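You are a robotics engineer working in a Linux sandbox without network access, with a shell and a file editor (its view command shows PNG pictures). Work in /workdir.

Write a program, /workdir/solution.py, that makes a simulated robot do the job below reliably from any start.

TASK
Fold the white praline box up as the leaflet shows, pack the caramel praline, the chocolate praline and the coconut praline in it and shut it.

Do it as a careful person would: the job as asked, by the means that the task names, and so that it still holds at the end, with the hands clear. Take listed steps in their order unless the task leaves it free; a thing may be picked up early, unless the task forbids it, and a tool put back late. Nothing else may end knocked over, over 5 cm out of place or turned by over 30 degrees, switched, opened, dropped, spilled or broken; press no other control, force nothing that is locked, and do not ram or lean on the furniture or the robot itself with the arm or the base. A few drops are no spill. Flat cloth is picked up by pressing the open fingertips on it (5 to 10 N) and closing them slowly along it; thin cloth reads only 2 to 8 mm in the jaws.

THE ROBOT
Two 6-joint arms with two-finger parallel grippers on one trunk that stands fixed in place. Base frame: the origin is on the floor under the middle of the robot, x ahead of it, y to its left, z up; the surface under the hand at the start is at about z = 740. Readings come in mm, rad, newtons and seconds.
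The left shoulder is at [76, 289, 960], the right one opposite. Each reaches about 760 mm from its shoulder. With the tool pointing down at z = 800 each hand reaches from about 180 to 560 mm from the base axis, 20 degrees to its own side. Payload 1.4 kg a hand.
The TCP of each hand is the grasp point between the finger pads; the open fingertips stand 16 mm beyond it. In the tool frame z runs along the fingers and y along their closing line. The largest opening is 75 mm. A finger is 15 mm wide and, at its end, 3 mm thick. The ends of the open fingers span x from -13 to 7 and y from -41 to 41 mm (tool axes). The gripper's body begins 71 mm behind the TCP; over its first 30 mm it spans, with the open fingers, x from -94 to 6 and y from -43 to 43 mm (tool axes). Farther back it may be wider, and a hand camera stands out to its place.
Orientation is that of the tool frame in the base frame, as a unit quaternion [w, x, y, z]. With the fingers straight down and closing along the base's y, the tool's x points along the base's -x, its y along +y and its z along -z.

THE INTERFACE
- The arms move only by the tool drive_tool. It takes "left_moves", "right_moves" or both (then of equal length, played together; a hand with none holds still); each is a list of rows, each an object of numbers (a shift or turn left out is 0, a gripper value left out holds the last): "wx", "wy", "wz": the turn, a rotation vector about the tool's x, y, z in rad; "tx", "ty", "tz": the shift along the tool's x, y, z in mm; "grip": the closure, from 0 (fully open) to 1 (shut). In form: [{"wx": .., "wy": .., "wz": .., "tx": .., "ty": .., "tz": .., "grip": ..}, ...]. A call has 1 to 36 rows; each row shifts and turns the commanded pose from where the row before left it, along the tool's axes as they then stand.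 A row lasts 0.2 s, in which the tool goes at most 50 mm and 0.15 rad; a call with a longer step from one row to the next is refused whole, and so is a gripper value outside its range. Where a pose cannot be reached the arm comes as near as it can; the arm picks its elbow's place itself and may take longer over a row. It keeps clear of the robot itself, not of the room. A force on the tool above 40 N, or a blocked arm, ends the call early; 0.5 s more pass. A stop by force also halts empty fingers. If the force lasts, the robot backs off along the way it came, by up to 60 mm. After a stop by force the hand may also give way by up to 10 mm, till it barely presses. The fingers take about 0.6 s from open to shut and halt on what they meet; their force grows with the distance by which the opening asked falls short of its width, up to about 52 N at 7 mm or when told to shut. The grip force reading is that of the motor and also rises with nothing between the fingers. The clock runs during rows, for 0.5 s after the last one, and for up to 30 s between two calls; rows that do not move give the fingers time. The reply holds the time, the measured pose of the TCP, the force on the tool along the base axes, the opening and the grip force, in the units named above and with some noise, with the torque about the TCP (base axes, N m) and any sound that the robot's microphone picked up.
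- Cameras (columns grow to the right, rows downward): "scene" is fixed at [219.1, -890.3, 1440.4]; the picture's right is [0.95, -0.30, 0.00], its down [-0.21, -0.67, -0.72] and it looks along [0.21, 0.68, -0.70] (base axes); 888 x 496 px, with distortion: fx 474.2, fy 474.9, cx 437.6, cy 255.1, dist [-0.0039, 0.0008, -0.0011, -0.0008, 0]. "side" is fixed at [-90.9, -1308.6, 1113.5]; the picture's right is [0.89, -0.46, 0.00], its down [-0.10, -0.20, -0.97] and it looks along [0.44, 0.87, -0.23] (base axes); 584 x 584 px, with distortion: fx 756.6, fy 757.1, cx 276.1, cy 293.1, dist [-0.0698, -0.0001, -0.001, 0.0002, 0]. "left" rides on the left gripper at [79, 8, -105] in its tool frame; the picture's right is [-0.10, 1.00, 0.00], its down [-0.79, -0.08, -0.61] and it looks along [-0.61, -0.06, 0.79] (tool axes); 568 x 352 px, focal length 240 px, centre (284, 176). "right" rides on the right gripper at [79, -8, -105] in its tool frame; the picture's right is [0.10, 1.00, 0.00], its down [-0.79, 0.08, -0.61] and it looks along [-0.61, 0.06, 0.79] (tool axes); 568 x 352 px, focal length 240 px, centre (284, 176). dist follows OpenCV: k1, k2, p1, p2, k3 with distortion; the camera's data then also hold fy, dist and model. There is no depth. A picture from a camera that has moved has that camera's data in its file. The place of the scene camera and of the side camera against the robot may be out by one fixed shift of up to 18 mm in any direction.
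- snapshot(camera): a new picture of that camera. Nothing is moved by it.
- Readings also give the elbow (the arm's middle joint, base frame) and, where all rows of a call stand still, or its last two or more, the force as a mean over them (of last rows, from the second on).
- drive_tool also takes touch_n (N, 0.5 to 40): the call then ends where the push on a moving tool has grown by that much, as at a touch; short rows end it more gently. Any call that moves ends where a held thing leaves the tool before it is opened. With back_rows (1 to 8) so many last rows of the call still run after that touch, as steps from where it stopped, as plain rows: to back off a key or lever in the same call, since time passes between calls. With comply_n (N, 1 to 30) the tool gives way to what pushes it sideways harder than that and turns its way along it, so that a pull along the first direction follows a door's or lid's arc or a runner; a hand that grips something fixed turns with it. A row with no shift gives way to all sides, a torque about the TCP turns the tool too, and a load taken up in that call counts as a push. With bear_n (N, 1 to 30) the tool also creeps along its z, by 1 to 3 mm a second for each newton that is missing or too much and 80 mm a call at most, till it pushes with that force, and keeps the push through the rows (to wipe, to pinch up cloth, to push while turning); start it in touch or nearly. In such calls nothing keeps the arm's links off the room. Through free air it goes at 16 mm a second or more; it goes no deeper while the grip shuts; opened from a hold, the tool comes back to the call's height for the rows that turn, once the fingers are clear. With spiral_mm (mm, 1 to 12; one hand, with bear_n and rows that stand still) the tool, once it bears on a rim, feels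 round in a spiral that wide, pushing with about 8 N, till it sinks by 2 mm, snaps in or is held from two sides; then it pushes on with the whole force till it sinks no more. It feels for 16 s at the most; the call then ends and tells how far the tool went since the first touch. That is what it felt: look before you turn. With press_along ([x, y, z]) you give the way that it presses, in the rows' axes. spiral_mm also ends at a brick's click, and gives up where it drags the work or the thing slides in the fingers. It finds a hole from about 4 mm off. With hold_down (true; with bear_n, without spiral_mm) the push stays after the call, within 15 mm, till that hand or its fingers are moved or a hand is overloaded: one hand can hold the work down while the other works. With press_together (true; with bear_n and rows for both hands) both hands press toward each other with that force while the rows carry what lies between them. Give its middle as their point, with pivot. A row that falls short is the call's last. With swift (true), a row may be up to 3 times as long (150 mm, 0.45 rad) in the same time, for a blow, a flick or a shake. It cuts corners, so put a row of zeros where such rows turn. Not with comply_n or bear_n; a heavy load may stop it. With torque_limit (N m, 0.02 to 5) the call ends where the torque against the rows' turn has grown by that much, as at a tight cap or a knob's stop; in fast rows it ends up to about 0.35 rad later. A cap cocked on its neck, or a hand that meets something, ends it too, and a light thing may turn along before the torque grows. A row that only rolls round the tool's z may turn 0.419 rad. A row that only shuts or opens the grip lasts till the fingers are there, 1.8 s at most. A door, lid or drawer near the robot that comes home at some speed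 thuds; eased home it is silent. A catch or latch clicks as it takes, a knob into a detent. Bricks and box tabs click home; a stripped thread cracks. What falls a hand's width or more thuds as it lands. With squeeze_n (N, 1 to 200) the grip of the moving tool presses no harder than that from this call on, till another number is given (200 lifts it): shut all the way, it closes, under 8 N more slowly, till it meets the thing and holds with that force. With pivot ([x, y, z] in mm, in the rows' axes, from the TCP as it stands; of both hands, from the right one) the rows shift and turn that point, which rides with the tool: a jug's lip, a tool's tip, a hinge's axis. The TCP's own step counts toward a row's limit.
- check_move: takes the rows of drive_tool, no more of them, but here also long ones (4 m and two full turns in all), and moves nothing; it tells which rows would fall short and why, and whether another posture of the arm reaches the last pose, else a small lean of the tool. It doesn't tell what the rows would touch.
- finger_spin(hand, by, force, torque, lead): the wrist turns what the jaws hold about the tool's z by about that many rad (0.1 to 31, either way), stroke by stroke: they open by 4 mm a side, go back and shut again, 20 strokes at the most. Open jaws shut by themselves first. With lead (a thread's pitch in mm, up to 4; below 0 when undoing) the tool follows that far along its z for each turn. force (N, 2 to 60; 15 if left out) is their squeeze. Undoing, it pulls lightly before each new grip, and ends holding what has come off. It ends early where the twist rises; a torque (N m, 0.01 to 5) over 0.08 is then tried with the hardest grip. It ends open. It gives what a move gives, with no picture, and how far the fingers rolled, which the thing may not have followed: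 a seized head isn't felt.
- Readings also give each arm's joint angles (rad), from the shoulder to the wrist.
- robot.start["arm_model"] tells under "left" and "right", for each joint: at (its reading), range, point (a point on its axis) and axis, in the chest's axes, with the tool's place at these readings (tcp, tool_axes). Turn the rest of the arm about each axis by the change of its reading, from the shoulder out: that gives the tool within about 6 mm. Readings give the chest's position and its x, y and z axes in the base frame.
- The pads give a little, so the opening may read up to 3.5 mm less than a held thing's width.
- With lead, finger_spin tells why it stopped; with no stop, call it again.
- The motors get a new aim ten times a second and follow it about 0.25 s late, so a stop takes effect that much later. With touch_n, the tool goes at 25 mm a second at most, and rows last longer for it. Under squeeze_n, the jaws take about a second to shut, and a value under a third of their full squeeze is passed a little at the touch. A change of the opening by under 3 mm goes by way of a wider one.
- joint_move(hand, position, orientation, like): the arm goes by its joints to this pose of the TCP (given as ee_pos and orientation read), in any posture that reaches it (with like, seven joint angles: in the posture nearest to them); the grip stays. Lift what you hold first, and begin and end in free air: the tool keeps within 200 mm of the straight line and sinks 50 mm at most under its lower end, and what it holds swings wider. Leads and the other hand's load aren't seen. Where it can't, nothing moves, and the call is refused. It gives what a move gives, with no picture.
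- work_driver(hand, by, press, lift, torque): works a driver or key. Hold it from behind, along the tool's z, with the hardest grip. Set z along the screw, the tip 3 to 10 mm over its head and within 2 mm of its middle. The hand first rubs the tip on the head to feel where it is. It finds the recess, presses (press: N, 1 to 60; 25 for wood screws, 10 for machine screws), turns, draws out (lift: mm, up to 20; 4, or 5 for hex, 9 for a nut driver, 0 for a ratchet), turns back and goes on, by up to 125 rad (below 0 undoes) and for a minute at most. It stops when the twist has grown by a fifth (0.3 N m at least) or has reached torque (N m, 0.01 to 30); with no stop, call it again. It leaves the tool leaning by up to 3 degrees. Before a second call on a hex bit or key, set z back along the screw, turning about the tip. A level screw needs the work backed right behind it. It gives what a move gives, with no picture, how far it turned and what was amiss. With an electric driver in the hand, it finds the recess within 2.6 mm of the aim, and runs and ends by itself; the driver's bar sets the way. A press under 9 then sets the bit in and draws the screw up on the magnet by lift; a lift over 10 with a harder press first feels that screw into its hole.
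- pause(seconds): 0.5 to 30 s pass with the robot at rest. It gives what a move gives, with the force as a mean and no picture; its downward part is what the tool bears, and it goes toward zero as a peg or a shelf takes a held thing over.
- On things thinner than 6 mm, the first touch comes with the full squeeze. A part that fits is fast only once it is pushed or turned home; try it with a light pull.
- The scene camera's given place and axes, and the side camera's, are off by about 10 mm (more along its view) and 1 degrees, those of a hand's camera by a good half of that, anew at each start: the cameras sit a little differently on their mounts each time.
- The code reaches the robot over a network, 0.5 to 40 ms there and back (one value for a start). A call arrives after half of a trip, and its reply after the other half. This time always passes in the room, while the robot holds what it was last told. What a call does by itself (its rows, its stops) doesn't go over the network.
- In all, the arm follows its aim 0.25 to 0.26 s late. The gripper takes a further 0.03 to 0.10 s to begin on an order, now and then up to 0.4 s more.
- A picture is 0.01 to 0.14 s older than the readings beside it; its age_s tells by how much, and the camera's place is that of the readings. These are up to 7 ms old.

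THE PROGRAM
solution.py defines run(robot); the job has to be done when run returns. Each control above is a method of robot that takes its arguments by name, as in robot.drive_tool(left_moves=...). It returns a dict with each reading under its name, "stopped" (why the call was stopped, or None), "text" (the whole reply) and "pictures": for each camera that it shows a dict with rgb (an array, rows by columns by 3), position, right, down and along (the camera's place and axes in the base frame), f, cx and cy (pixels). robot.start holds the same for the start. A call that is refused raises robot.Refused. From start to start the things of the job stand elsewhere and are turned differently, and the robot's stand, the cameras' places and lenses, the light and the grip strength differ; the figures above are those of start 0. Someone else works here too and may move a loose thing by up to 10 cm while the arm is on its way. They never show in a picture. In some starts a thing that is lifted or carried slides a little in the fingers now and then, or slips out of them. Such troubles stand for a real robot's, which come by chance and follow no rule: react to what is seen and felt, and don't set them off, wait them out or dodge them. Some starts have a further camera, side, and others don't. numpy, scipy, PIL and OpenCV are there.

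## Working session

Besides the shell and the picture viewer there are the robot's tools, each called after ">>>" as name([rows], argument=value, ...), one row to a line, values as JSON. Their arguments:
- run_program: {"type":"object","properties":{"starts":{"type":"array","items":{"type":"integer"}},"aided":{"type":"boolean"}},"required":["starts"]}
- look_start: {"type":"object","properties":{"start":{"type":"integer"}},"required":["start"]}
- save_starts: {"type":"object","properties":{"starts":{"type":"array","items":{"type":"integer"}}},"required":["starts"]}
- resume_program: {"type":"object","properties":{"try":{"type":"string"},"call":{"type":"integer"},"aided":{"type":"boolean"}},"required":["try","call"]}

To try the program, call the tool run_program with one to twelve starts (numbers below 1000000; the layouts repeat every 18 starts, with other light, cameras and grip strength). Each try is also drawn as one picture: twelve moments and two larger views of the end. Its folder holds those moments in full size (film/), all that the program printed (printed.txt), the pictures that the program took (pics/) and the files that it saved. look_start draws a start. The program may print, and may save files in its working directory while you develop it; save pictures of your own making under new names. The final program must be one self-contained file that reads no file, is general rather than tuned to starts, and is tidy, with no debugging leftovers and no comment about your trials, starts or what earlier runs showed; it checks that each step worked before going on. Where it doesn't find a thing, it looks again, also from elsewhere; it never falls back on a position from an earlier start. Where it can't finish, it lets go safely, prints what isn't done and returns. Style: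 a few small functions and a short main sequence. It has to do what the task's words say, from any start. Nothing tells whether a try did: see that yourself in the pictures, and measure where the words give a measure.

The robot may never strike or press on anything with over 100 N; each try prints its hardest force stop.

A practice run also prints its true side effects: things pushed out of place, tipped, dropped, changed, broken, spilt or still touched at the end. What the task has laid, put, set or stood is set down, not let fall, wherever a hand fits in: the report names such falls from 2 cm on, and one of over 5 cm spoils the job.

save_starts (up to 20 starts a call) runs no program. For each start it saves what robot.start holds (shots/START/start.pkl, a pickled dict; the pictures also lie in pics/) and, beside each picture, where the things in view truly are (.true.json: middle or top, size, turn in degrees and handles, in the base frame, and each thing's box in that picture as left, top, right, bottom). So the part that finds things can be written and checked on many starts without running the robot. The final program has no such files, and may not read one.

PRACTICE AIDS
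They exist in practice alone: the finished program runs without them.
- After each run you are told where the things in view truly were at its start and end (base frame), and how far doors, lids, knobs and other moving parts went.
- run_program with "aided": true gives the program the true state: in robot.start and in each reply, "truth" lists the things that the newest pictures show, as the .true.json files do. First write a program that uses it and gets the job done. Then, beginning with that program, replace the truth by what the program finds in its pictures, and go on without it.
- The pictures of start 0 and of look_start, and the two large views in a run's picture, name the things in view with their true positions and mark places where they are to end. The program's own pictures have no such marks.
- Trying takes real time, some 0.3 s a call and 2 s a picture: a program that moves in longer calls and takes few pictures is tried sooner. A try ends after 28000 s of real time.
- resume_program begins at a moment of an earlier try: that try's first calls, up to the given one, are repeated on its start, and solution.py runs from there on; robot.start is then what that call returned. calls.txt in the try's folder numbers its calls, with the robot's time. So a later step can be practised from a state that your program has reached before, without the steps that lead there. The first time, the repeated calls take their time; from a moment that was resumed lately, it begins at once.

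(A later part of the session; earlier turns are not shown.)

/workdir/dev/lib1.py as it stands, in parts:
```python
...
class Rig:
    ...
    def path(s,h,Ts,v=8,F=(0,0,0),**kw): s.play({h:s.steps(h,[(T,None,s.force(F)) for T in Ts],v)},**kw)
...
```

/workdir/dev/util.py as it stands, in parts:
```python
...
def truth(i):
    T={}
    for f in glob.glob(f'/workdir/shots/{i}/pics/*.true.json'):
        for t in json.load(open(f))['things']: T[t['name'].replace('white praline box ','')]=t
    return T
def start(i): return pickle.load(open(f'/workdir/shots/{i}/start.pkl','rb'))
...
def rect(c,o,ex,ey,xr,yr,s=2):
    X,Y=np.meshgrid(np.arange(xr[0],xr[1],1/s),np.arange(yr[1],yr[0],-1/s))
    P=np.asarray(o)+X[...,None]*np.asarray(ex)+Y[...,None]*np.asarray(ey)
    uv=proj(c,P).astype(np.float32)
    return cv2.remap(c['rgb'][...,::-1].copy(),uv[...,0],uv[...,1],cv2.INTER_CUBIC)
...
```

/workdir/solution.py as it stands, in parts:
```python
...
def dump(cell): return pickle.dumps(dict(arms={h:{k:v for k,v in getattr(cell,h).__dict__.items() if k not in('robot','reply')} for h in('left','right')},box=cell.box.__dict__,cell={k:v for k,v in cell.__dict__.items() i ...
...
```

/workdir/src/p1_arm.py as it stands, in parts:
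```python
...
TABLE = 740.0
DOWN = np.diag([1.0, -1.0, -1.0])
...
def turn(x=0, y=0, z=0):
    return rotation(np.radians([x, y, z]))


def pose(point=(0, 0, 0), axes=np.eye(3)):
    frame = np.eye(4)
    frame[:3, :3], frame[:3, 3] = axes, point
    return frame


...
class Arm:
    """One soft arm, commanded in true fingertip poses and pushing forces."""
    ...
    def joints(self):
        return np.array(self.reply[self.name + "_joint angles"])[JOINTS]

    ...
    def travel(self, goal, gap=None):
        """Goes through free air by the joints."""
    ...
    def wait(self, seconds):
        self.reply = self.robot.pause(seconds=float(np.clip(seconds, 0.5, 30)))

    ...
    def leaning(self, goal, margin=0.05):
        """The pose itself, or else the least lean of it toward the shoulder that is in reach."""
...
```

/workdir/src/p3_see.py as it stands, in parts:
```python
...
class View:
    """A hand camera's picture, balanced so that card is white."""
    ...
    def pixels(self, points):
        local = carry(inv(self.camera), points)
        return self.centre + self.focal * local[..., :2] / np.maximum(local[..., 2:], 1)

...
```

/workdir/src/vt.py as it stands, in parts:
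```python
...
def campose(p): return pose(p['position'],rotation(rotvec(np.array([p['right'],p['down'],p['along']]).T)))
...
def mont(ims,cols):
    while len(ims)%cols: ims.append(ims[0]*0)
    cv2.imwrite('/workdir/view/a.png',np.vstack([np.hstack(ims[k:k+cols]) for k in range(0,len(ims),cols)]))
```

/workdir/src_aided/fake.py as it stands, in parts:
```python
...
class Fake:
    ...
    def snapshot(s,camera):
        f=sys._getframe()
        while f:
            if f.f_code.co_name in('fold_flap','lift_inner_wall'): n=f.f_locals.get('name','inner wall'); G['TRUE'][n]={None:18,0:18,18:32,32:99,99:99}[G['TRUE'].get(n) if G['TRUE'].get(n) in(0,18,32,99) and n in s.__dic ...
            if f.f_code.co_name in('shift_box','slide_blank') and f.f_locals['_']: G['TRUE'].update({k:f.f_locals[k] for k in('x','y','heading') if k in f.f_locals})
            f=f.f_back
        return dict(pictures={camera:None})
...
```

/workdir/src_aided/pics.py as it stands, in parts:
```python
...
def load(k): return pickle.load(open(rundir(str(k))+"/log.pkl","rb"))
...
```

```bash
cd /workdir/src; cat main.py dev.py p3_truth.py mk.py fake.py out.sh pics.py vt.py
```

```text
def hold_side(cell):
    R,box=cell.right,cell.box
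    best=[]
    for outer in(1,):
        for lean in(-30,30):
            s=Section(box.hinge('near side')@pose([0,50,0]),outer,lean); P=s.at(0,25,0).pose
            if (inv(box.frame())@P)[0,2]>0: best.append((R.solve(P)[1],outer,lean,s,R.reaches(P)))
    say([(round(b[0],2),)+b[1:3]+b[4:] for b in best]); s=max(best,key=lambda b:b[0])[3]
    R.approach(s.at(8,62,0).pose,40,90); R.move([s.at(6,25,0),s.at(0,25,0,3)],50); R.shut(); R.move([s.at(-1,25,3,down=14)])
def seat(cell):
    L,R,box=cell.left,cell.right,cell.box
    cell.look(R); hold_down(R,carry(box.frame(),[96,0,53]),box['heading'],0,30); R.wait(3); cell.look(R); release(R); cell.look(R)
def main(cell):
    L,R,box=cell.left,cell.right,cell.box
    def ears(side,names):
        hold_down(L,carry(box.frame(),[188,66*side,CARD]),box["heading"]+5+25*side,35,11)
        for n in names: fold_ear(cell,n,150)
        release(L)
    stages=[lambda:(park(L),slide_blank(cell,405,-190)),lambda:fold_flap(cell,'far side',93),lambda:fold_flap(cell,'near side',93),
      lambda:(shift_box(cell,400,-195,90),ck(),ears(1,['far front ear','far back ear'])),lambda:(ears(-1,['near front ear','near back ear']),park(L)),lambda:lift_inner_wall(cell),
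      lambda:(hold_side(cell),raise_front(cell)),lambda:(R.move([Section(box.hinge('near side')@pose([0,50,0]),1,-30).at(0.5,25,-1,down=14)]),roll_over(cell)),lambda:pinch_home(cell),
      lambda:(fold_flap(cell,'far wing',95),ck(),fold_flap(cell,'near wing',95),ck(),fold_flap(cell,'tuck flap',56)),
      lambda:(shift_box(cell,400,-130,90),park(R),ck(),cell.robot.snapshot(camera='scene'),cell.look(L),[pack(cell,n,s) for n,s in zip(('coconut','chocolate','caramel'),SPOTS)]),lambda:(back_up(cell),lift_lid(cell)),lambda:(TRUE.update({'back wall':17}),cell.look(R),swing_lid(cell)),lambda:tuck_in(cell)]
    for k in range(FIRST,min(LAST+1,len(stages))): stages[k](); ck(f'stage {k} done')

# ---------------------------------------------------------------- DEV
import pickle, base64, sys, traceback, time
STATE=None
SHORT={'near side':'NS','far side':'FS','near front ear':'NF','far front ear':'FF','near back ear':'NB','far back ear':'FB','front wall':'FW','wall top':'WT','inner wall':'IW','back wall':'BW','lid':'LID','near wing':'NW','far wing':'FG','tuck flap':'TF'}
def tname(n): return n.replace('white praline box ','').replace('right','near').replace('left','far').replace('lid wing','wing').replace('lid flap','tuck flap')
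OUT=[]; LOG=[]; TRUE={}; THINGS={}; CK={}; CELL=[]; OLD=[v+'0' for v in SHORT.values()]
def say(*a): OUT.append(' '.join(map(str,a)))
def f3(v): return ','.join(str(round(float(x))) for x in v)
def changes():
    now=['%.0f,%.0f'%(TRUE.get('x',0),TRUE.get('y',0)),'h%.0f'%TRUE.get('heading',0),'t%.0f'%TRUE.get('tilt',0)]+[f"{v}{round(TRUE[k])}" for k,v in SHORT.items() if k in TRUE]+[n[:3]+f3(THINGS[n+' praline']['centre'])+'t%.0f'%THINGS[n+' praline'].get('tilt',0) for n in('coconut','chocolate','caramel') if n+' praline' in THINGS]
    s=' '.join(x for x in now if x not in OLD); OLD[:]=now; return s
def note(r):
    for t in r.get('truth',[]):
        n=tname(t['name']); THINGS[n]=t
        if n in SHORT: TRUE[n]=t['now']
        if n=='white praline box':
            h=(t['yaw']-90)%360; TRUE.update(x=t['centre'][0]-1.5*cos(h),y=t['centre'][1]-1.5*sin(h),heading=h,tilt=t['tilt'])
class Spy:
    def __init__(s,robot): s.r=robot; s.start=robot.start; s.Refused=robot.Refused; s.n=0
    def __getattr__(s,name):
        def call(**k):
            st=[f for f in traceback.extract_stack() if f.name not in('call','drive','move','run','main','<module>','<lambda>') and 'solution' in f.filename]
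            tag='/'.join(f.name[:9] for f in st[-2:] if f.name not in('travel',) or 1)
            s.n+=1
            try: r=getattr(s.r,name)(**k)
            except s.r.Refused as e: say(s.n,tag,'REFUSED',str(e)[:200]); raise
            note(r); e=dict(n=s.n,name=name,tag=tag,r={a:b for a,b in r.items() if a!='text'},true=dict(TRUE)); LOG.append(e)
            h=k.get('hand') or ('left' if 'left_moves' in k else 'right' if 'right_moves' in k else None)
            ex=[l for l in r.get('text','').split('\n') if l and not l.startswith(('left_','right_','chest','clock','left joints','right joints','stops so'))] if name!='snapshot' else []
            if h and CELL:
                a=getattr(CELL[0],h); a.reply=r; B=turn(z=TRUE.get('heading',CELL[0].box['heading'])); now=a.now(); e['cmd']=a.command; e['h']=h
                say(s.n,tag,h[0],*(('e',f3(B.T@(now[:3,3]-a.aim[:3,3])),'F',f3(B.T@r[h+'_force'])) if name=='drive_tool' else ()),'g%.0f'%a.opening()+('/%.0f'%r[h+'_gripper_force'] if a.squeeze else ''),'|',changes(),*ex)
            else:
                c=changes()
                if c or ex: say(s.n,name[:5],k.get('seconds',''),'|',c,*ex)
            return r
        return call
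def dump(cell): return pickle.dumps(dict(arms={h:{k:v for k,v in getattr(cell,h).__dict__.items() if k not in('robot','reply')} for h in('left','right')},box=cell.box.__dict__,cell={k:v for k,v in cell.__dict__.items() if k not in('robot','left','right','box')},TRUE=TRUE,THINGS=THINGS,n=cell.robot.n))
def ck(name=''):
    c=CELL[0]; CK[c.robot.n]=dump(c); say('== ck',c.robot.n,name,'t=%.0f'%max(c.left.reply['clock'],c.right.reply['clock']),'cpu %.0f'%time.process_time())
def run(robot):
    spy=Spy(robot)
    try:
        if STATE:
            S=pickle.loads(base64.b64decode(STATE)); cell=Cell.__new__(Cell); cell.robot=spy; cell.box=Box(); cell.box.__dict__.update(S['box']); cell.__dict__.update(S['cell']); TRUE.update(S['TRUE']); THINGS.update(S['THINGS']); spy.n=S['n']
            for h in('left','right'):
                a=Arm.__new__(Arm); a.__dict__.update(S['arms'][h],robot=spy,reply=robot.start); setattr(cell,h,a)
        else: cell=Cell(spy)
        note(robot.start); changes(); LOG.append(dict(n=spy.n,name='start',tag='',r=robot.start,true=dict(TRUE))); CELL.append(cell); main(cell)
    except Exception: say('EXC',traceback.format_exc().split('\n')[-2],[f"{f.name}:{f.lineno}" for f in traceback.extract_tb(sys.exc_info()[2])])
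    finally:
        if CELL: ck('end')
        pickle.dump(LOG,open('log.pkl','wb')); pickle.dump(CK,open('ck.pkl','wb')); open('out.txt','w').write('\n'.join(OUT)+'\n')
def park(arm): s=1 if arm.name=='left' else -1; arm.travel(pose([330,s*330+(0 if s>0 else -120),TABLE+190],turn(z=180)@DOWN))

class Cell:
    def __init__(self, robot):
        self.robot, self.box = robot, Box()
        self.left, self.right = Arm(robot, "left"), Arm(robot, "right")
        for a in (self.left,self.right):
            x=np.array(CALX[a.name]); P0=pose(a.points[0]); a.base=P0@pose(x[12:15],turn(*x[15:18]))@inv(P0)
            g=np.array([0,10,5.5,.3,0,0]); a.offsets=np.radians(x[6:12]+np.array([.1,.1,.1,.6,.6,.6])*(1+x[18:24])*g)-FLEX*g; a.aim=a.now()
    def look(self, arm):
        self.robot.snapshot(camera=arm.name); self.box.state.update({k:v for k,v in TRUE.items() if k!='tilt'})
        self.pralines={n:np.array(THINGS[n+' praline']['centre']) for n in('coconut','chocolate','caramel') if n+' praline' in THINGS}
CALX={'left': [-2.21, -0.34, 3.31, 0.14, 0.25, 0.13, 0.17, -0.52, -0.94, 0.36, 0.86, 3.65, 0.04, -0.51, -2.49, -0.04, -0.37, -0.02, -0.0, -0.46, 0.78, -0.2, -0.04, -0.02], 'right': [2.84, 1.48, -7.01, 0.01, -0.2, -0.23, 0.19, 0.54, -0.93, -0.59, 0.64, 0.7, -2.77, 0.56, -1.25, 0.01, -0.82, 0.02, -0.0, -0.88, 0.19, 0.19, 0.33, -0.01]}
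#!/usr/bin/env python3
import sys,pickle,base64,os,glob
os.chdir('/workdir/src')
def rundir(k):
    ds=sorted(glob.glob('/workdir/runs/*'),key=lambda d:(int(os.path.basename(d).split('_')[0]),d))
    return [d for d in ds if d.endswith(k)][0] if '_' in k else ds[int(k)] if int(k)<0 else [d for d in ds if int(os.path.basename(d).split('_')[0])==int(k)][0]
def source(): return ''.join(open(f).read() for f in('p1_arm.py','p2_box.py',os.environ.get('V',open('vis.txt').read().strip()),'p4_task.py','dev.py','main.py'))
if __name__=='__main__':
    src=source()+'\nFIRST,LAST=%s,%s\n'%(os.environ.get('A',0),os.environ.get('B',99))
    if len(sys.argv)>2: src+='\nSTATE=%r\n'%base64.b64encode(pickle.load(open(rundir(sys.argv[1])+'/ck.pkl','rb'))[int(sys.argv[2])])
    open('../solution.py','w').write(src)
# dry run: perfect arm, scripted truth
import sys,pickle,os,numpy as np
G={}; exec(compile(open('/workdir/solution.py').read(),'solution.py','exec'),G); globals().update({k:G[k] for k in('pose','rotation','Arm','FINGERTIP','Rotation')})
st=pickle.load(open('/workdir/shots/13/start.pkl','rb'))
from scipy.spatial.distance import cdist
def grid(x,y,z): return [[a,b,c] for a in np.linspace(*x) for b in np.linspace(*y) for c in np.linspace(*z)]
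HAND=np.array(grid((-94,6,6),(-55,55,6),(-90,-120,2))+[[-44+36*np.cos(t),36*np.sin(t),z] for t in np.arange(0,6.28,.52) for z in range(-140,-281,-28)]+grid((60,100,3),(-22,22,3),(-105,-150,3))+grid((-45,6,3),(-40,40,3),(-45,-45,1))+grid((0,0,1),(-25,25,3),(0,0,1)))
CL={}
class Fake:
    Refused=RuntimeError
    def __init__(s):
        s.start=st; s.r=dict(st,text='',stopped=None); s.r.pop('pictures'); s.A={h:Arm(s,h) for h in('left','right')}; s.t=0
        if G['STATE']:
            S=pickle.loads(G['base64'].b64decode(G['STATE']))
            for h,a in s.A.items(): s.set(h,S['arms'][h]['command'])
            s.start=dict(s.r)
        else: G['TRUE'].update(x=405,y=-170,heading=90)
    def set(s,h,C):
        a=s.A[h]; a.command=C; q,m=a.solve(C,np.array(s.r[h+'_joint angles'])[G['JOINTS']])
        if m<0: q,m=a.solve(C)
        D=cdist(*[G['carry'](b.command,HAND) for b in s.A.values()]); k=len(G['CK']); i,j=np.unravel_index(D.argmin(),D.shape)
        if G["CELL"] and D.min()<CL.get(k,[90])[0]: CL[k]=(round(D.min()),G['CELL'][0].robot.n if G['CELL'] else 0,HAND[i].round(),HAND[j].round())
        if m<0: G['say']('CMD out of reach',h,C[:3,3].round(),np.degrees(q).round())
        else: s.r[h+'_joint angles']=list(np.insert(q,2,0))
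    def drive_tool(s,**k):
        import traceback; fn=[f.name for f in traceback.extract_stack()]
        for h,a in s.A.items():
            for r in k.get(h+'_moves',[]):
                t=[r.get(a,0) for a in('tx','ty','tz')]; w=[r.get(a,0) for a in('wx','wy','wz')]; assert np.linalg.norm(t)<=50 and np.linalg.norm(w)<=.15
                s.set(h,a.command@np.linalg.inv(FINGERTIP)@pose(t,rotation(w))@FINGERTIP); s.r['clock']+=.2
                if 'grip' in r: s.r[h+'_opening']=max(75*(1-r['grip']),48 if 'prise' in fn or 'pick' in fn or 'pack' in fn else 3)
        s.r['clock']+=.5; return dict(s.r)
    def joint_move(s,hand,position,orientation,like):
        s.r[hand+'_joint angles']=like; s.set(hand,pose(position,Rotation.from_quat(np.roll(orientation,-1)).as_matrix())@FINGERTIP); s.r['clock']+=2.5; return dict(s.r)
    def pause(s,seconds): s.r['clock']+=seconds; return dict(s.r)
    def snapshot(s,camera):
        f=sys._getframe()
        while f:
            if f.f_code.co_name in('fold_flap','lift_inner_wall'): n=f.f_locals.get('name','inner wall'); G['TRUE'][n]={None:18,0:18,18:32,32:99,99:99}[G['TRUE'].get(n) if G['TRUE'].get(n) in(0,18,32,99) and n in s.__dict__ else None]; s.__dict__[n]=1
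            if f.f_code.co_name in('shift_box','slide_blank') and f.f_locals['_']: G['TRUE'].update({k:f.f_locals[k] for k in('x','y','heading') if k in f.f_locals})
            f=f.f_back
        return dict(pictures={camera:None})
os.chdir('/tmp'); G['run'](Fake()); os.system('grep -E "CMD|EXC|== ck" out.txt | head -20')

print('clearance',CL)
#!/bin/bash
for x in $(ls -d /workdir/runs/* | sort -V | tail -${2:-1}); do echo $x; grep -E "${1:-.}" $x/out.txt | sed -E '/pack|fetch|set_in/!s/ (coc|cho|car)[-0-9,]+t[0-9]+//g' | grep -v -E 'travel [lr] g[0-9]* \| *$|(approach|withdraw) [lr] .*\| *$|^[0-9]+ (pause|snaps) [0-9.]* \| *$'; tail -5 $x/printed.txt; done; date
#!/usr/bin/env python3
import sys,pickle,cv2,numpy as np,os; from mk import rundir
def load(k): return pickle.load(open(rundir(str(k))+"/log.pkl","rb"))
def mont(ims,cols,name='a'):
    h=max(i.shape[0] for i in ims); w=max(i.shape[1] for i in ims)
    ims=[np.pad(i,((0,h-i.shape[0]),(0,w-i.shape[1]),(0,0))) for i in ims]
    while len(ims)%cols: ims.append(ims[0]*0)
    cv2.imwrite(f'/workdir/view/{name}.png',np.vstack([np.hstack(ims[k:k+cols]) for k in range(0,len(ims),cols)]))
if __name__=='__main__':
    cv2.imwrite('/workdir/view/a.png',np.zeros((8,8,3),np.uint8))
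    L=load(sys.argv[1]); cols,w=int(sys.argv[2]),int(sys.argv[3]); ims=[]
    for a in sys.argv[4:] or ['1-9999']:
        a,_,c=a.partition(':'); lo,_,hi=a.partition('-')
        for e in L:
            if not int(lo)<=e['n']<=int(hi or lo): continue
            for n,p in (e['r'].get('pictures') or {}).items():
                if os.environ.get('C') and n not in os.environ['C']: continue
                im=p['rgb'][...,::-1]
                if c: k=[int(x) for x in c.split(',')]; im=im[k[1]:k[3],k[0]:k[2]]
                s=w/im.shape[1]; im=cv2.resize(im,(w,int(im.shape[0]*s)),interpolation=cv2.INTER_CUBIC if s>1 else cv2.INTER_AREA)
                im=(255*(im/255.)**float(os.environ.get('G',0.85))).astype(np.uint8)
                cv2.putText(im,f"{e['n']} {n}",(4,14),0,0.5,(0,160,0),1); ims.append(im)
    mont(ims,cols)
import pickle,numpy as np,cv2,time,sys
G={}; exec(''.join(open('/workdir/src/'+f).read() for f in('p1_arm.py','p2_box.py','p3_see.py')),G); globals().update(G)
np.set_printoptions(precision=1,suppress=True,linewidth=170)
def flat(x=400,y=-170,h=90): return Box(dict.fromkeys(CREASES,0.),x=x,y=y,heading=h)
def campose(p): return pose(p['position'],rotation(rotvec(np.array([p['right'],p['down'],p['along']]).T)))
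def draw(v,box,txt='',s=1):
    im=cv2.resize(np.clip(v.image[...,::-1]*200,0,255).astype(np.uint8),None,fx=s,fy=s,interpolation=cv2.INTER_CUBIC if s>1 else cv2.INTER_AREA); A=hanging_from(PANELS)
    e=v.expected(box,A); f=set(v.match(box,A,2)[0].index)
    for i,p in zip(e.index,e.pixels): cv2.circle(im,tuple(int(k) for k in(p+.5)*s),1,(0,200,0) if i in f else (255,0,255),-1)
    cv2.putText(im,txt,(4,im.shape[0]-6),0,.45,(0,255,255),1); return im
def mont(ims,cols):
    while len(ims)%cols: ims.append(ims[0]*0)
    cv2.imwrite('/workdir/view/a.png',np.vstack([np.hstack(ims[k:k+cols]) for k in range(0,len(ims),cols)]))
```

View /workdir/start0/pics/000_scene.png

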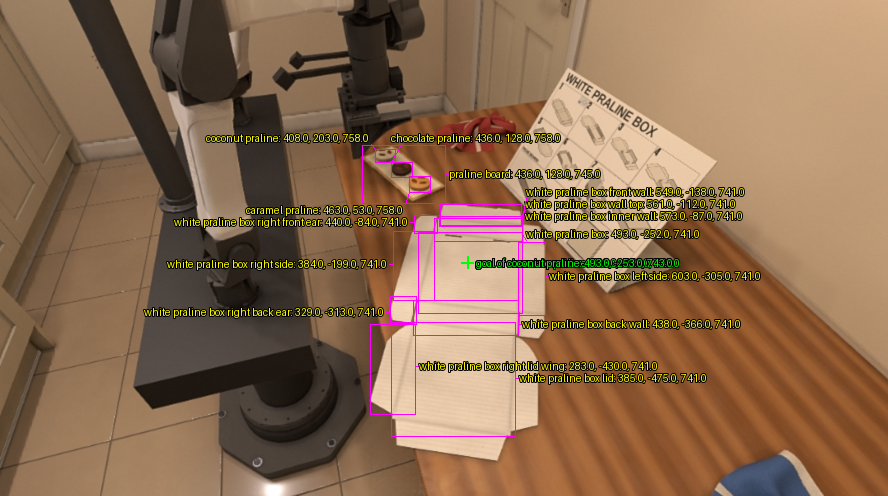

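```bash
cd /workdir; ls dev runs | head -120; cat dev/util.py; python3 - <<'E'
import pickle
C=pickle.load(open('/workdir/dev/cal.pkl','rb'))
print(type(C), len(C))
k=list(C)[0] if isinstance(C,dict) else 0
print(list(C) if isinstance(C,dict) else '')
c=C[k]
def show(c,d=0):
    if isinstance(c,dict):
        for k,v in list(c.items())[:25]:
            print(' '*d,k,type(v).__name__, getattr(v,'shape',len(v) if hasattr(v,'__len__') else v))
            if d<2 and isinstance(v,(dict,list)) and v and (isinstance(v,dict) or isinstance(v[0],dict)): show(v,d+1)
    elif isinstance(c,(list,tuple)):
        print(' '*d,'list',len(c)); show(c[0],d+1)
show(c)
E
```

```text
dev:
cal.pkl
cal1.py
cal2.py
cal3.py
cal4.py
cal5.py
calx.pkl
e.py
e0.py
e1.py
e_side.py
fake.py
last.sh
lib0.py
lib1.py
mk.py
mont.py
pics.py
reach.py
util.py
vis0.py

runs:
002_start1
003_start13
004_start13
005_start13
006_start13
007_start13
008_start13
009_start13
010_start13
011_start13
012_start13
012_start16
013_start13
014_start13
015_start13
016_start13
017_start13
018_start13
019_start13
020_start13
021_start13
022_start13
023_start13
024_start13
025_start13
026_start13
027_start13
028_start13
029_start13
030_start13
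031_start13
032_start13
033_start13
034_start13
035_start13
036_start13
037_start13
038_start13
039_start13
040_start13
041_start13
042_start13
043_start13
044_start13
045_start13
046_start13
047_start13
048_start13
049_start13
050_start13
051_start13
052_start13
053_start13
054_start13
055_start13
056_start13
057_start13
058_start13
059_start13
060_start13
061_start13
import json,glob,pickle,cv2,numpy as np
def truth(i):
    T={}
    for f in glob.glob(f'/workdir/shots/{i}/pics/*.true.json'):
        for t in json.load(open(f))['things']: T[t['name'].replace('white praline box ','')]=t
    return T
def start(i): return pickle.load(open(f'/workdir/shots/{i}/start.pkl','rb'))
def proj(c,P):
    d=np.asarray(P,float)-np.asarray(c['position'])
    z=d@np.asarray(c['along']); x=d@np.asarray(c['right'])/z; y=d@np.asarray(c['down'])/z
    if 'dist' in c:
        k1,k2,p1,p2,k3=c['dist']; r=x*x+y*y; s=1+k1*r+k2*r*r+k3*r**3
        x,y=x*s+2*p1*x*y+p2*(r+2*x*x), y*s+p1*(r+2*y*y)+2*p2*x*y
    return np.stack([c['f']*x+c['cx'],c.get('fy',c['f'])*y+c['cy']],-1)
def rect(c,o,ex,ey,xr,yr,s=2):
    X,Y=np.meshgrid(np.arange(xr[0],xr[1],1/s),np.arange(yr[1],yr[0],-1/s))
    P=np.asarray(o)+X[...,None]*np.asarray(ex)+Y[...,None]*np.asarray(ey)
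    uv=proj(c,P).astype(np.float32)
    return cv2.remap(c['rgb'][...,::-1].copy(),uv[...,0],uv[...,1],cv2.INTER_CUBIC)
def loadpic(p):
    c=json.load(open(p.replace('.png','.json'))); c['rgb']=cv2.imread(p)[...,::-1].copy()
    for k in('position','right','down','along'): c[k]=np.array(c[k],float)
    return c
def grid(im,xr,yr,s,step=10,lab=50):
    im=(255*(im/255.)**0.6).astype(np.uint8); o=im.copy()
    for x in range(int(np.ceil(xr[0]/step))*step,xr[1],step):
        u=int((x-xr[0])*s); cv2.line(o,(u,0),(u,im.shape[0]),(255,0,0) if x%lab else (0,0,255),1)
    for y in range(int(np.ceil(yr[0]/step))*step,yr[1],step):
        v=int((yr[1]-y)*s); cv2.line(o,(0,v),(im.shape[1],v),(255,0,0) if y%lab else (0,0,255),1)
    im=cv2.addWeighted(im,0.8,o,0.2,0)
    for x in range(int(np.ceil(xr[0]/lab))*lab,xr[1],lab): cv2.putText(im,str(x),(int((x-xr[0])*s),12),0,0.45,(0,120,0),1)
    for y in range(int(np.ceil(yr[0]/lab))*lab,yr[1],lab): cv2.putText(im,str(y),(0,int((yr[1]-y)*s)),0,0.45,(0,120,0),1)
    return im
<class 'dict'> 2
['012_start13', '012_start16']
 list 3
```

```bash
cd /workdir/dev; cat cal5.py; echo ------; cat cal4.py | head -60; python3 - <<'E'
import pickle,numpy as np
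C=pickle.load(open('/workdir/dev/cal.pkl','rb'))
c=C['012_start13']
for x in c: print(type(x), len(x), list(x)[:20] if isinstance(x,dict) else '')
v=c[1] if isinstance(c[1],list) else c[0]
for x in c:
    if isinstance(x,list):
        e=x[0]; print(type(e), list(e) if isinstance(e,dict) else [type(k) for k in e])
E
```

```text
from cal2 import *
def apex(im):
    v=im.astype(np.float32).sum(2); out=[]
    for x0 in(190,315):
        w=v[120:185,x0:x0+65]; lo,hi=np.percentile(w,8),np.percentile(w[:25],50)
        a=np.clip((hi*.85-w)/(hi*.85-lo*1.6),0,1); rows=a.sum(1); k=np.where(rows<.7)[0].max()+1
        c=np.cumsum(rows[k-1:]); t=k-1+np.interp(25,np.r_[0,c],np.arange(len(c)+1))
        wt=a[k-1:k+12]*np.clip(t-np.arange(k-1,k+12),0,1)[:,None]
        out.append([x0+(wt.sum(0)*np.arange(65)).sum()/wt.sum(),120+(wt.sum(1)*np.arange(k-1,k+12)).sum()/wt.sum()])
    return np.array(out)
CAL={}
for run,(B,st,out) in D.items():
    for h in('right','left'):
        K=Kin(st,h); A=[o for o in out if o['h']==h]; O=A[:22]
        ap=apex(np.median([o['c']['rgb'] for o in O if o['r'][h+'_opening']>70],0))
        Q=np.array([np.array(o['r'][h+'_joint angles'])[J] for o in O]); G=[grav(K,q) for q in Q]
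        S=np.tanh(np.diff(np.vstack([K.at,Q]),axis=0)/.03)
        M=[inv(read_pose(o['r'],h))@o['C0'] for q,o in zip(Q,O)]; P0=pose(K.pt[0]); M0=pose(np.mean([m[:3,3] for m in M],0),Rot.from_matrix([m[:3,:3] for m in M]).mean().as_matrix())
        mount=lambda x:M0@pose(x[:3],rv(np.radians(x[3:6])))
        C0=np.array([.1,.1,.1,.6,.6,.6])
        def model(x,i): 
            g=G[i]; return P0@pose(x[12:15],rv(np.radians(x[15:18])))@inv(P0)@K.fk(Q[i]+np.radians(x[6:12]+C0*(1+x[18:24])*g-np.array([.15,0,0,.03,.14,.05])*S[i]))@mount(x)
        def res(x,pri=True):
            r=[]
            for i,o in enumerate(O):
                E=inv(o['C'])@model(x,i); r.append(np.r_[(E@[0,0,140,1])[:3]-[0,0,140],np.degrees(logR(E[:3,:3]))*2]/(max(1,o['sd'].max()) if pri else 1))
            return np.r_[np.ravel(r),x[:3]/5*.3,x[3:6]/.6*.3,x[6:12]/3*.3,x[12:15]/15*.3,x[15:18]/1*.3,x[18:]/.5*.3] if pri else np.array(r)
        x=least_squares(res,np.zeros(24),loss='soft_l1',f_scale=.5).x; r=res(x,False)
        print(run,h,'med',np.median(abs(r),0),'\n   ',' '.join(str(v) for v in x.reshape(-1,6)))
        t=least_squares(lambda p:(project(O[0]['c'],mount(x),np.array([[p[0],p[1]-39,p[2]],[p[0],p[1]+39,p[2]]]))-ap).ravel(),[3,0,14.])
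        print('   apex',ap.ravel(),t.x,t.fun,M0[:3,3]); CAL[run[4:],h]=x.round(2).tolist()
        for o in A[22:]:
            q=np.array(o['r'][h+'_joint angles'])[J]
            Tm=P0@pose(x[12:15],rv(np.radians(x[15:18])))@inv(P0)@K.fk(q+np.radians(x[6:12]+C0*(1+x[18:24])*grav(K,q)))
            C=B@fitcam(o['c'],inv(B)@Tm@mount(x),outline())[0]
            print('      ',(C@inv(mount(x))@[0,0,16,1])[:3],(Tm@[0,0,16,1])[:3],o['r'][h+'_force'])
pickle.dump(CAL,open('calx.pkl','wb'))
------
from cal2 import *; from pics import mont
np.set_printoptions(precision=1,floatmode='fixed')
B,st,out=D['012_start16']; h='right'; K=Kin(st,h); O=[o for o in out if o['h']==h][:22]; ims=[]
for o in O:
    q=np.array(o['r'][h+'_joint angles'])[J]; M=inv(K.fk(q))@o['C0']@pose([-1,1,7],rv(np.radians([.3,.7,.5])))
    qt,_=K.ik(o['C']@inv(M),q); qc,_=K.ik(o['cmd'],q)
    print(o['i'],np.degrees(q).round().astype(int),np.degrees(qt-q),grav(K,q)[1:5],'sd',o['sd'].max().round(1))
    im=o['c']['rgb'][...,::-1].copy(); g,uv,n=o['ed']
    for u in project(o['c'],inv(B)@o['C'],outline()[0]): cv2.circle(im,tuple(int(x) for x in np.clip(u,-99,999)),1,(255,0,0),-1)
    ims.append(cv2.resize(im,None,fx=.6,fy=.6,interpolation=cv2.INTER_AREA))
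mont(ims[:20],4)
<class 'numpy.ndarray'> 4 
<class 'dict'> 23 ['stopped', 'clock', 'left_ee_pos', 'left_orientation', 'left_force', 'left_moment', 'left_opening', 'left_gripper_force', 'left_joint angles', 'left_elbow', 'right_ee_pos', 'right_orientation', 'right_force', 'right_moment', 'right_opening', 'right_gripper_force', 'right_joint angles', 'right_elbow', 'chest position', 'chest axes']
<class 'list'> 42 
<class 'dict'> ['i', 'h', 'c', 'C', 'C0', 'ed', 'r', 'cmd', 'res', 'sd']
```

```bash
cd /workdir; ls -la --time-style=full-iso runs/011_start13 runs/012_start13 runs/012_start16 | grep -v '^total' | head -50; tail -3 runs/012_start13/calls.txt runs/012_start16/calls.txt; cd dev; python3 cal5.py 2>&1 | tail -30
```

```text
runs/011_start13:
drwxr-xr-x  4 agent agent    4096 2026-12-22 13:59:55.835201581 +0000 .
drwxr-xr-x 63 agent agent    4096 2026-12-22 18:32:46.923799931 +0000 ..
-rw-r--r--  1 agent agent     357 1970-01-01 00:00:00.000000000 +0000 calls.txt
drwxr-xr-x  2 agent agent    4096 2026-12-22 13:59:55.823201580 +0000 film
-rw-r--r--  1 agent agent  975609 1970-01-01 00:00:00.000000000 +0000 film.png
-rw-r--r--  1 agent agent 5432921 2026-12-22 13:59:49.380753303 +0000 log.pkl
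-rw-r--r--  1 agent agent     829 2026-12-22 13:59:49.384289513 +0000 out.txt
drwxr-xr-x  2 agent agent    4096 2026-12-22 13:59:49.191075825 +0000 pics
-rw-r--r--  1 agent agent    1175 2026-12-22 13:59:49.384289513 +0000 printed.txt
-rw-r--r--  1 agent agent    9027 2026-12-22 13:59:01.059629194 +0000 solution.py

runs/012_start13:
drwxr-xr-x  4 agent agent     4096 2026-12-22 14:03:48.583210087 +0000 .
drwxr-xr-x 63 agent agent     4096 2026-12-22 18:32:46.923799931 +0000 ..
-rw-r--r--  1 agent agent     1905 1970-01-01 00:00:00.000000000 +0000 calls.txt
drwxr-xr-x  2 agent agent     4096 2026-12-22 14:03:48.571210087 +0000 film
-rw-r--r--  1 agent agent  1308533 1970-01-01 00:00:00.000000000 +0000 film.png
-rw-r--r--  1 agent agent 29174109 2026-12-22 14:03:38.959209736 +0000 log.pkl
-rw-r--r--  1 agent agent      410 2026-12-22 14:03:38.962481449 +0000 out.txt
drwxr-xr-x  2 agent agent     4096 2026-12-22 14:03:38.933000141 +0000 pics
-rw-r--r--  1 agent agent        0 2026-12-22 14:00:51.315203608 +0000 printed.txt
-rw-r--r--  1 agent agent     9229 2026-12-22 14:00:50.812868162 +0000 solution.py

runs/012_start16:
drwxr-xr-x  4 agent agent     4096 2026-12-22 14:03:46.087209996 +0000 .
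drwxr-xr-x 63 agent agent     4096 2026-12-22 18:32:46.923799931 +0000 ..
-rw-r--r--  1 agent agent     2132 1970-01-01 00:00:00.000000000 +0000 calls.txt
drwxr-xr-x  2 agent agent     4096 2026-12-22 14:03:46.071209996 +0000 film
-rw-r--r--  1 agent agent  1333320 1970-01-01 00:00:00.000000000 +0000 film.png
-rw-r--r--  1 agent agent 31627991 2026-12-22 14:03:35.367209604 +0000 log.pkl
-rw-r--r--  1 agent agent      621 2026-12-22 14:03:35.370867043 +0000 out.txt
drwxr-xr-x  2 agent agent     4096 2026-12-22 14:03:35.337541055 +0000 pics
-rw-r--r--  1 agent agent        0 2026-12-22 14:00:46.211343446 +0000 printed.txt
-rw-r--r--  1 agent agent     9229 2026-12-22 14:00:45.734116244 +0000 solution.py
   apex [216.25 144.65 350.14 155.22] [9.79 1.81 7.05] [ 0.05 -0.56 -0.05  0.57] [  79.53   -7.74 -105.58]
       [ 519.89 -438.33  756.69] [ 520.82 -440.27  756.41] [-3.5, 0.7, 3.4]
       [ 514.73 -436.45  740.96] [ 515.35 -437.65  739.5 ] [1.3, 0.4, 7.8]
       [ 514.78 -436.47  741.03] [ 514.29 -436.08  738.48] [-2.2, 0.1, 14.7]
       [ 514.83 -436.59  741.19] [ 511.04 -436.35  735.27] [-2.5, 1.3, 26.3]
       [ 561.51 -105.8   755.35] [ 560.75 -106.02  754.67] [-0.9, -0.3, 2.4]
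       [ 560.72 -108.84  739.24] [ 556.89 -109.53  741.37] [-5.9, -2.6, 7.9]
       [ 560.22 -108.68  739.67] [ 555.19 -108.35  739.99] [-0.2, -0.6, 15.8]
       [ 558.9  -108.7   740.94] [ 550.16 -113.01  732.15] [-1.7, -0.2, 27.3]
012_start13 left med [0.34 0.39 0.52 0.25 0.17 0.21] 
    [-2.21 -0.34  3.31  0.14  0.25  0.13] [ 0.17 -0.52 -0.94  0.36  0.86  3.65] [ 0.04 -0.51 -2.49 -0.04 -0.37 -0.02] [-0.   -0.46  0.78 -0.2  -0.04 -0.02]
   apex [219.68 158.26 356.55 147.12] [ 4.91  0.84 13.57] [ 0.02  0.25 -0.02 -0.24] [  79.29    7.68 -104.99]
012_start16 right med [0.85 0.84 0.46 0.51 0.3  0.26] 
    [-0.32  0.92  6.77  0.54 -0.    0.09] [-0.33  0.89  0.42 -6.22 -0.73  1.81] [-20.97   1.15   2.42  -0.41  -1.43  -0.04] [-0.   -0.85 -0.42  0.08  0.5  -0.06]
   apex [212.5  145.21 374.6  149.9 ] [16.3   3.46 -1.11] [ 0.36 -4.28 -0.37  4.45] [  79.36   -7.94 -105.62]
       [ 304.03 -496.74  753.02] [ 303.59 -501.51  756.73] [0.5, 1.3, 3.3]
       [ 300.54 -493.35  735.83] [ 300.07 -498.19  738.89] [1.1, 0.5, 3.2]
       [ 300.43 -492.8   735.3 ] [ 299.77 -497.14  738.4 ] [-0.4, 2.7, 12.9]
       [ 300.53 -492.78  735.1 ] [ 299.34 -495.83  737.83] [-3.0, 3.9, 24.0]
       [ 500.17 -220.87  763.23] [ 502.9  -219.65  761.07] [0.8, -1.1, 2.8]
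       [ 500.17 -221.29  740.26] [ 495.16 -221.57  741.83] [-2.2, -1.0, 6.2]
       [ 498.19 -221.71  741.45] [ 494.16 -222.2   740.91] [-2.5, 0.6, 14.3]
       [ 498.93 -221.27  741.15] [ 489.96 -223.63  738.62] [-1.2, 0.9, 25.8]
       [ 432.92 -318.36  763.67] [ 434.22 -319.47  761.42] [0.7, 0.2, 2.6]
       [ 428.06 -319.14  742.9 ] [ 428.82 -320.22  739.84] [1.6, -1.2, 5.1]
       [ 427.86 -319.22  743.01] [ 428.29 -320.23  739.46] [0.3, -0.5, 12.5]
       [ 427.95 -319.26  742.82] [ 426.77 -318.81  739.11] [-0.3, -1.0, 23.3]
012_start16 left med [0.44 0.46 0.37 0.18 0.14 0.23] 
    [-0.03 -1.94  8.34  0.2  -0.22 -0.09] [ 0.    1.74 -0.38  4.02 -0.56 -1.44] [22.34  2.13 -2.07 -0.76 -1.75 -0.  ] [ 0.   -0.72  0.15 -0.24  0.06  0.06]
   apex [201.   150.53 356.18 147.97] [13.04 -2.49  6.27] [ 0.44  5.24 -0.42 -5.03] [  79.06    7.75 -104.9 ]tail: option used in invalid context -- 3
```

```bash
cd /workdir/src; cat > /tmp/t1.py <<'E'
import sys; sys.path.insert(0,'/workdir/src')
from vt import *
D=pickle.load(open('/workdir/dev/cal.pkl','rb')); ims=[]
for run,(B,st,out) in D.items():
    for h in('right','left'):
        O=[o for o in out if o['h']==h and o['r'][h+'_opening']>74][:10]
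        m=np.max([o['c']['rgb'][...,2] for o in O],0)
        print(run,h,len(O),[round(o['r'][h+'_opening'],1) for o in O])
        ims.append(cv2.resize(cv2.cvtColor(m[115:215,170:410],cv2.COLOR_GRAY2BGR),None,fx=3,fy=3,interpolation=cv2.INTER_CUBIC))
mont(ims,2)
E
python3 /tmp/t1.py
```

```text
012_start13 right 5 [74.9, 74.9, 74.8, 75.2, 75.2]
012_start13 left 3 [74.5, 75.0, 74.7]
012_start16 right 5 [74.8, 75.1, 75.0, 74.6, 75.0]
012_start16 left 3 [74.7, 75.0, 74.8]
```

View /workdir/view/a.png

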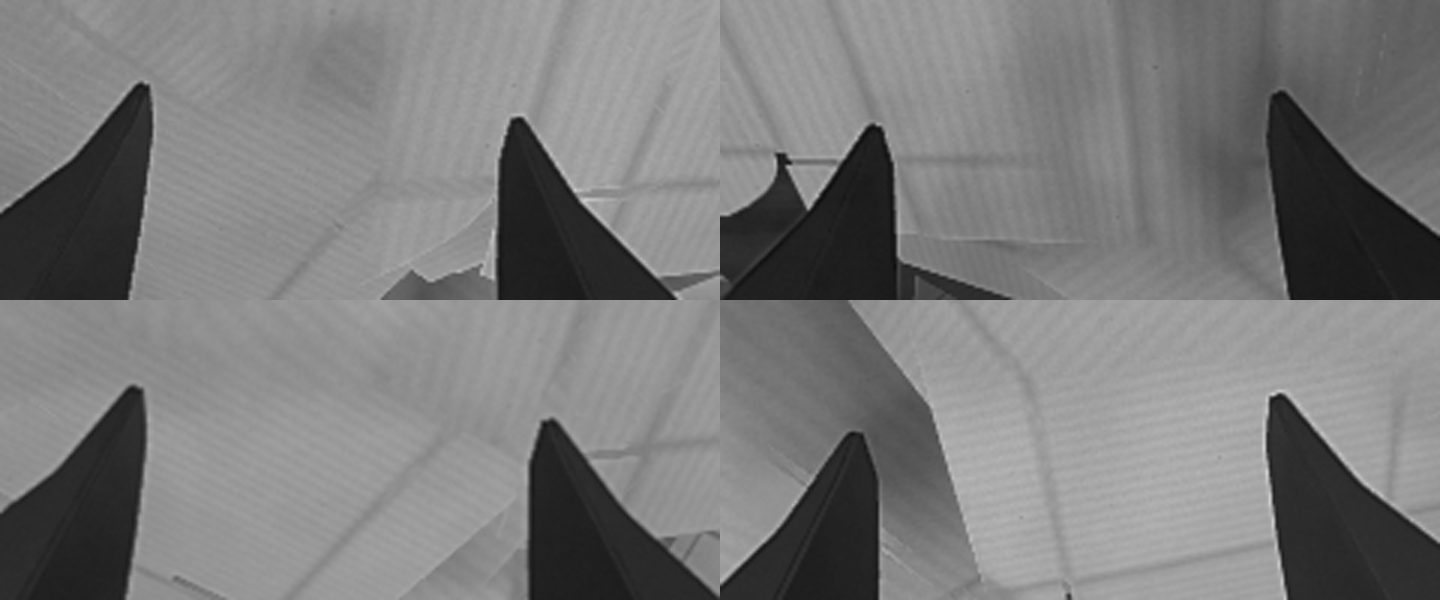

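```bash
cd /workdir/src; cat > /tmp/t1.py <<'E'
import sys; sys.path.insert(0,'/workdir/src')
from vt import *
np.set_printoptions(precision=2)
def finger_ends(images):
    brightest, ends = np.max([im[120:185, :, 2] for im in images], 0), []
    for left in (190, 320):
        patch = cv2.resize(brightest[:, left:left + 60].astype(np.float32), None, fx=4, fy=4)
        _, labels, stats, _ = cv2.connectedComponentsWithStats(np.uint8(patch < np.percentile(patch, [5, 60]).mean()))
        end = np.argwhere(labels == 1 + stats[1:, 4].argmax())[:200].mean(0)[::-1]
        ends.append((end + 0.5) / 4 - 0.5 + [left, 120])
    return np.array(ends)
D=pickle.load(open('/workdir/dev/cal.pkl','rb')); X=pickle.load(open('/workdir/dev/calx.pkl','rb')); ims=[]
class R: pass
for run,(B,st,out) in D.items():
    st0=pickle.load(open(f'/workdir/shots/{run[9:]}/start.pkl','rb')); R.start=st0
    for h in('right','left'):
        O=[o for o in out if o['h']==h and o['r'][h+'_opening']>74][:10]
        e=finger_ends([o['c']['rgb'] for o in O]); a=Arm(R,h); M0=inv(a.command)@campose(st0['pictures'][h]); x=np.array(X[run[4:],h])
        v=View(O[0]['c'],1,M0@pose(x[:3],turn(*x[3:6])))
        t=least_squares(lambda p:(v.pixels(np.array([[p[0],p[1]-p[2],-2],[p[0],p[1]+p[2],-2]]))-e).ravel(),[3,0,39.])
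        print(run,h,e.ravel(),t.x,t.fun,M0[:3,3],x[:6])
E
python3 /tmp/t1.py
```

```text
012_start13 right [216.53 143.72 342.26 155.07] [ 5.78 -0.34 38.7 ] [-0.01  0.11  0.01 -0.11] [  79.53   -8.04 -121.6 ] [ 2.84  1.48 -7.01  0.01 -0.2  -0.23]
012_start13 left [220.73 157.43 356.29 146.29] [ 4.22  0.79 38.86] [ 0.02  0.21 -0.02 -0.2 ] [  78.98    7.54 -121.37] [-2.21 -0.34  3.31  0.14  0.25  0.13]
012_start16 right [213.93 144.6  352.86 155.68] [ 5.98 -1.21 38.78] [ 0.03 -0.31 -0.03  0.32] [  79.71   -8.49 -121.58] [-0.32  0.92  6.77  0.54 -0.    0.09]
012_start16 left [214.43 159.58 355.98 147.29] [ 6.46 -0.16 38.8 ] [-0.03 -0.34  0.03  0.33] [  79.71    7.65 -120.86] [-0.03 -1.94  8.34  0.2  -0.22 -0.09]
```

```bash
cd /workdir/dev; cat > /tmp/t2.py <<'E'
import sys; sys.path.insert(0,'/workdir/dev')
from util import *
ims=[]
for i in range(18):
    s=start(i); T=truth(i); c=s['pictures']['scene']
    im=rect(c,(0,0,740),(0,-1,0),(1,0,0),(-450,750),(100,850),0.33)
    b=T['white praline box']; 
    cv2.putText(im,f"{i} {b['centre'][0]:.0f},{b['centre'][1]:.0f} h{(b['yaw']-90)%360:.0f}",(3,12),0,.45,(0,255,0),1)
    u=lambda x,y:(int((-y+450)*.33),int((850-x)*.33))
    cv2.rectangle(im,u(400+146,-200+209),u(400-146,-200-383),(255,0,0),1)
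    ims.append(im)
    if i==0: print([k for k in T])
cv2.imwrite('/workdir/view/a.png',np.vstack([np.hstack(ims[k:k+4]) if k<16 else np.hstack(ims[k:]+[ims[0]*0]*2) for k in range(0,18,4)]))
E
python3 /tmp/t2.py
```

```text
['white praline box', 'caramel praline', 'inside', 'chocolate praline', 'coconut praline', 'praline board', 'right front ear', 'right side', 'right back ear', 'inner wall', 'wall top', 'front wall', 'back wall', 'right lid wing', 'lid', 'left side']
```

View /workdir/view/a.png

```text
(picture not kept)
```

```bash
cd /workdir/src; sed -i 's/FINGER_ENDS = .*/FINGER_ENDS = np.array([[5.6, -38.8, -2], [5.6, 38.8, -2]])/' p3_see.py
cat p1_arm.py > ../solution.py; cat >> ../solution.py <<'E'

import pickle
def run(robot):
    L,R=Arm(robot,'left'),Arm(robot,'right'); out=[]
    def v(a,x,y,z,f):
        a.travel(a.leaning(pose([x,y,TABLE+z],turn(z=f+180)@DOWN))); a.wait(.5); r=robot.snapshot(camera=a.name)
        out.append(dict(h=a.name,p=r['pictures'][a.name],q=a.joints()-a.slack,truth=r.get('truth'),t=r['clock']))
    v(L,300,330,230,-10); v(L,400,450,230,-90)
    v(R,330,-230,270,0); v(R,370,-20,230,90); v(R,380,-340,280,90); v(R,380,-200,250,-90)
    R.travel(pose([330,-450,TABLE+190],turn(z=180)@DOWN))
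    v(L,380,0,200,60); v(L,280,160,200,0)
    pickle.dump((robot.start,out),open('log.pkl','wb'))
E
```

```text
(no output)
```

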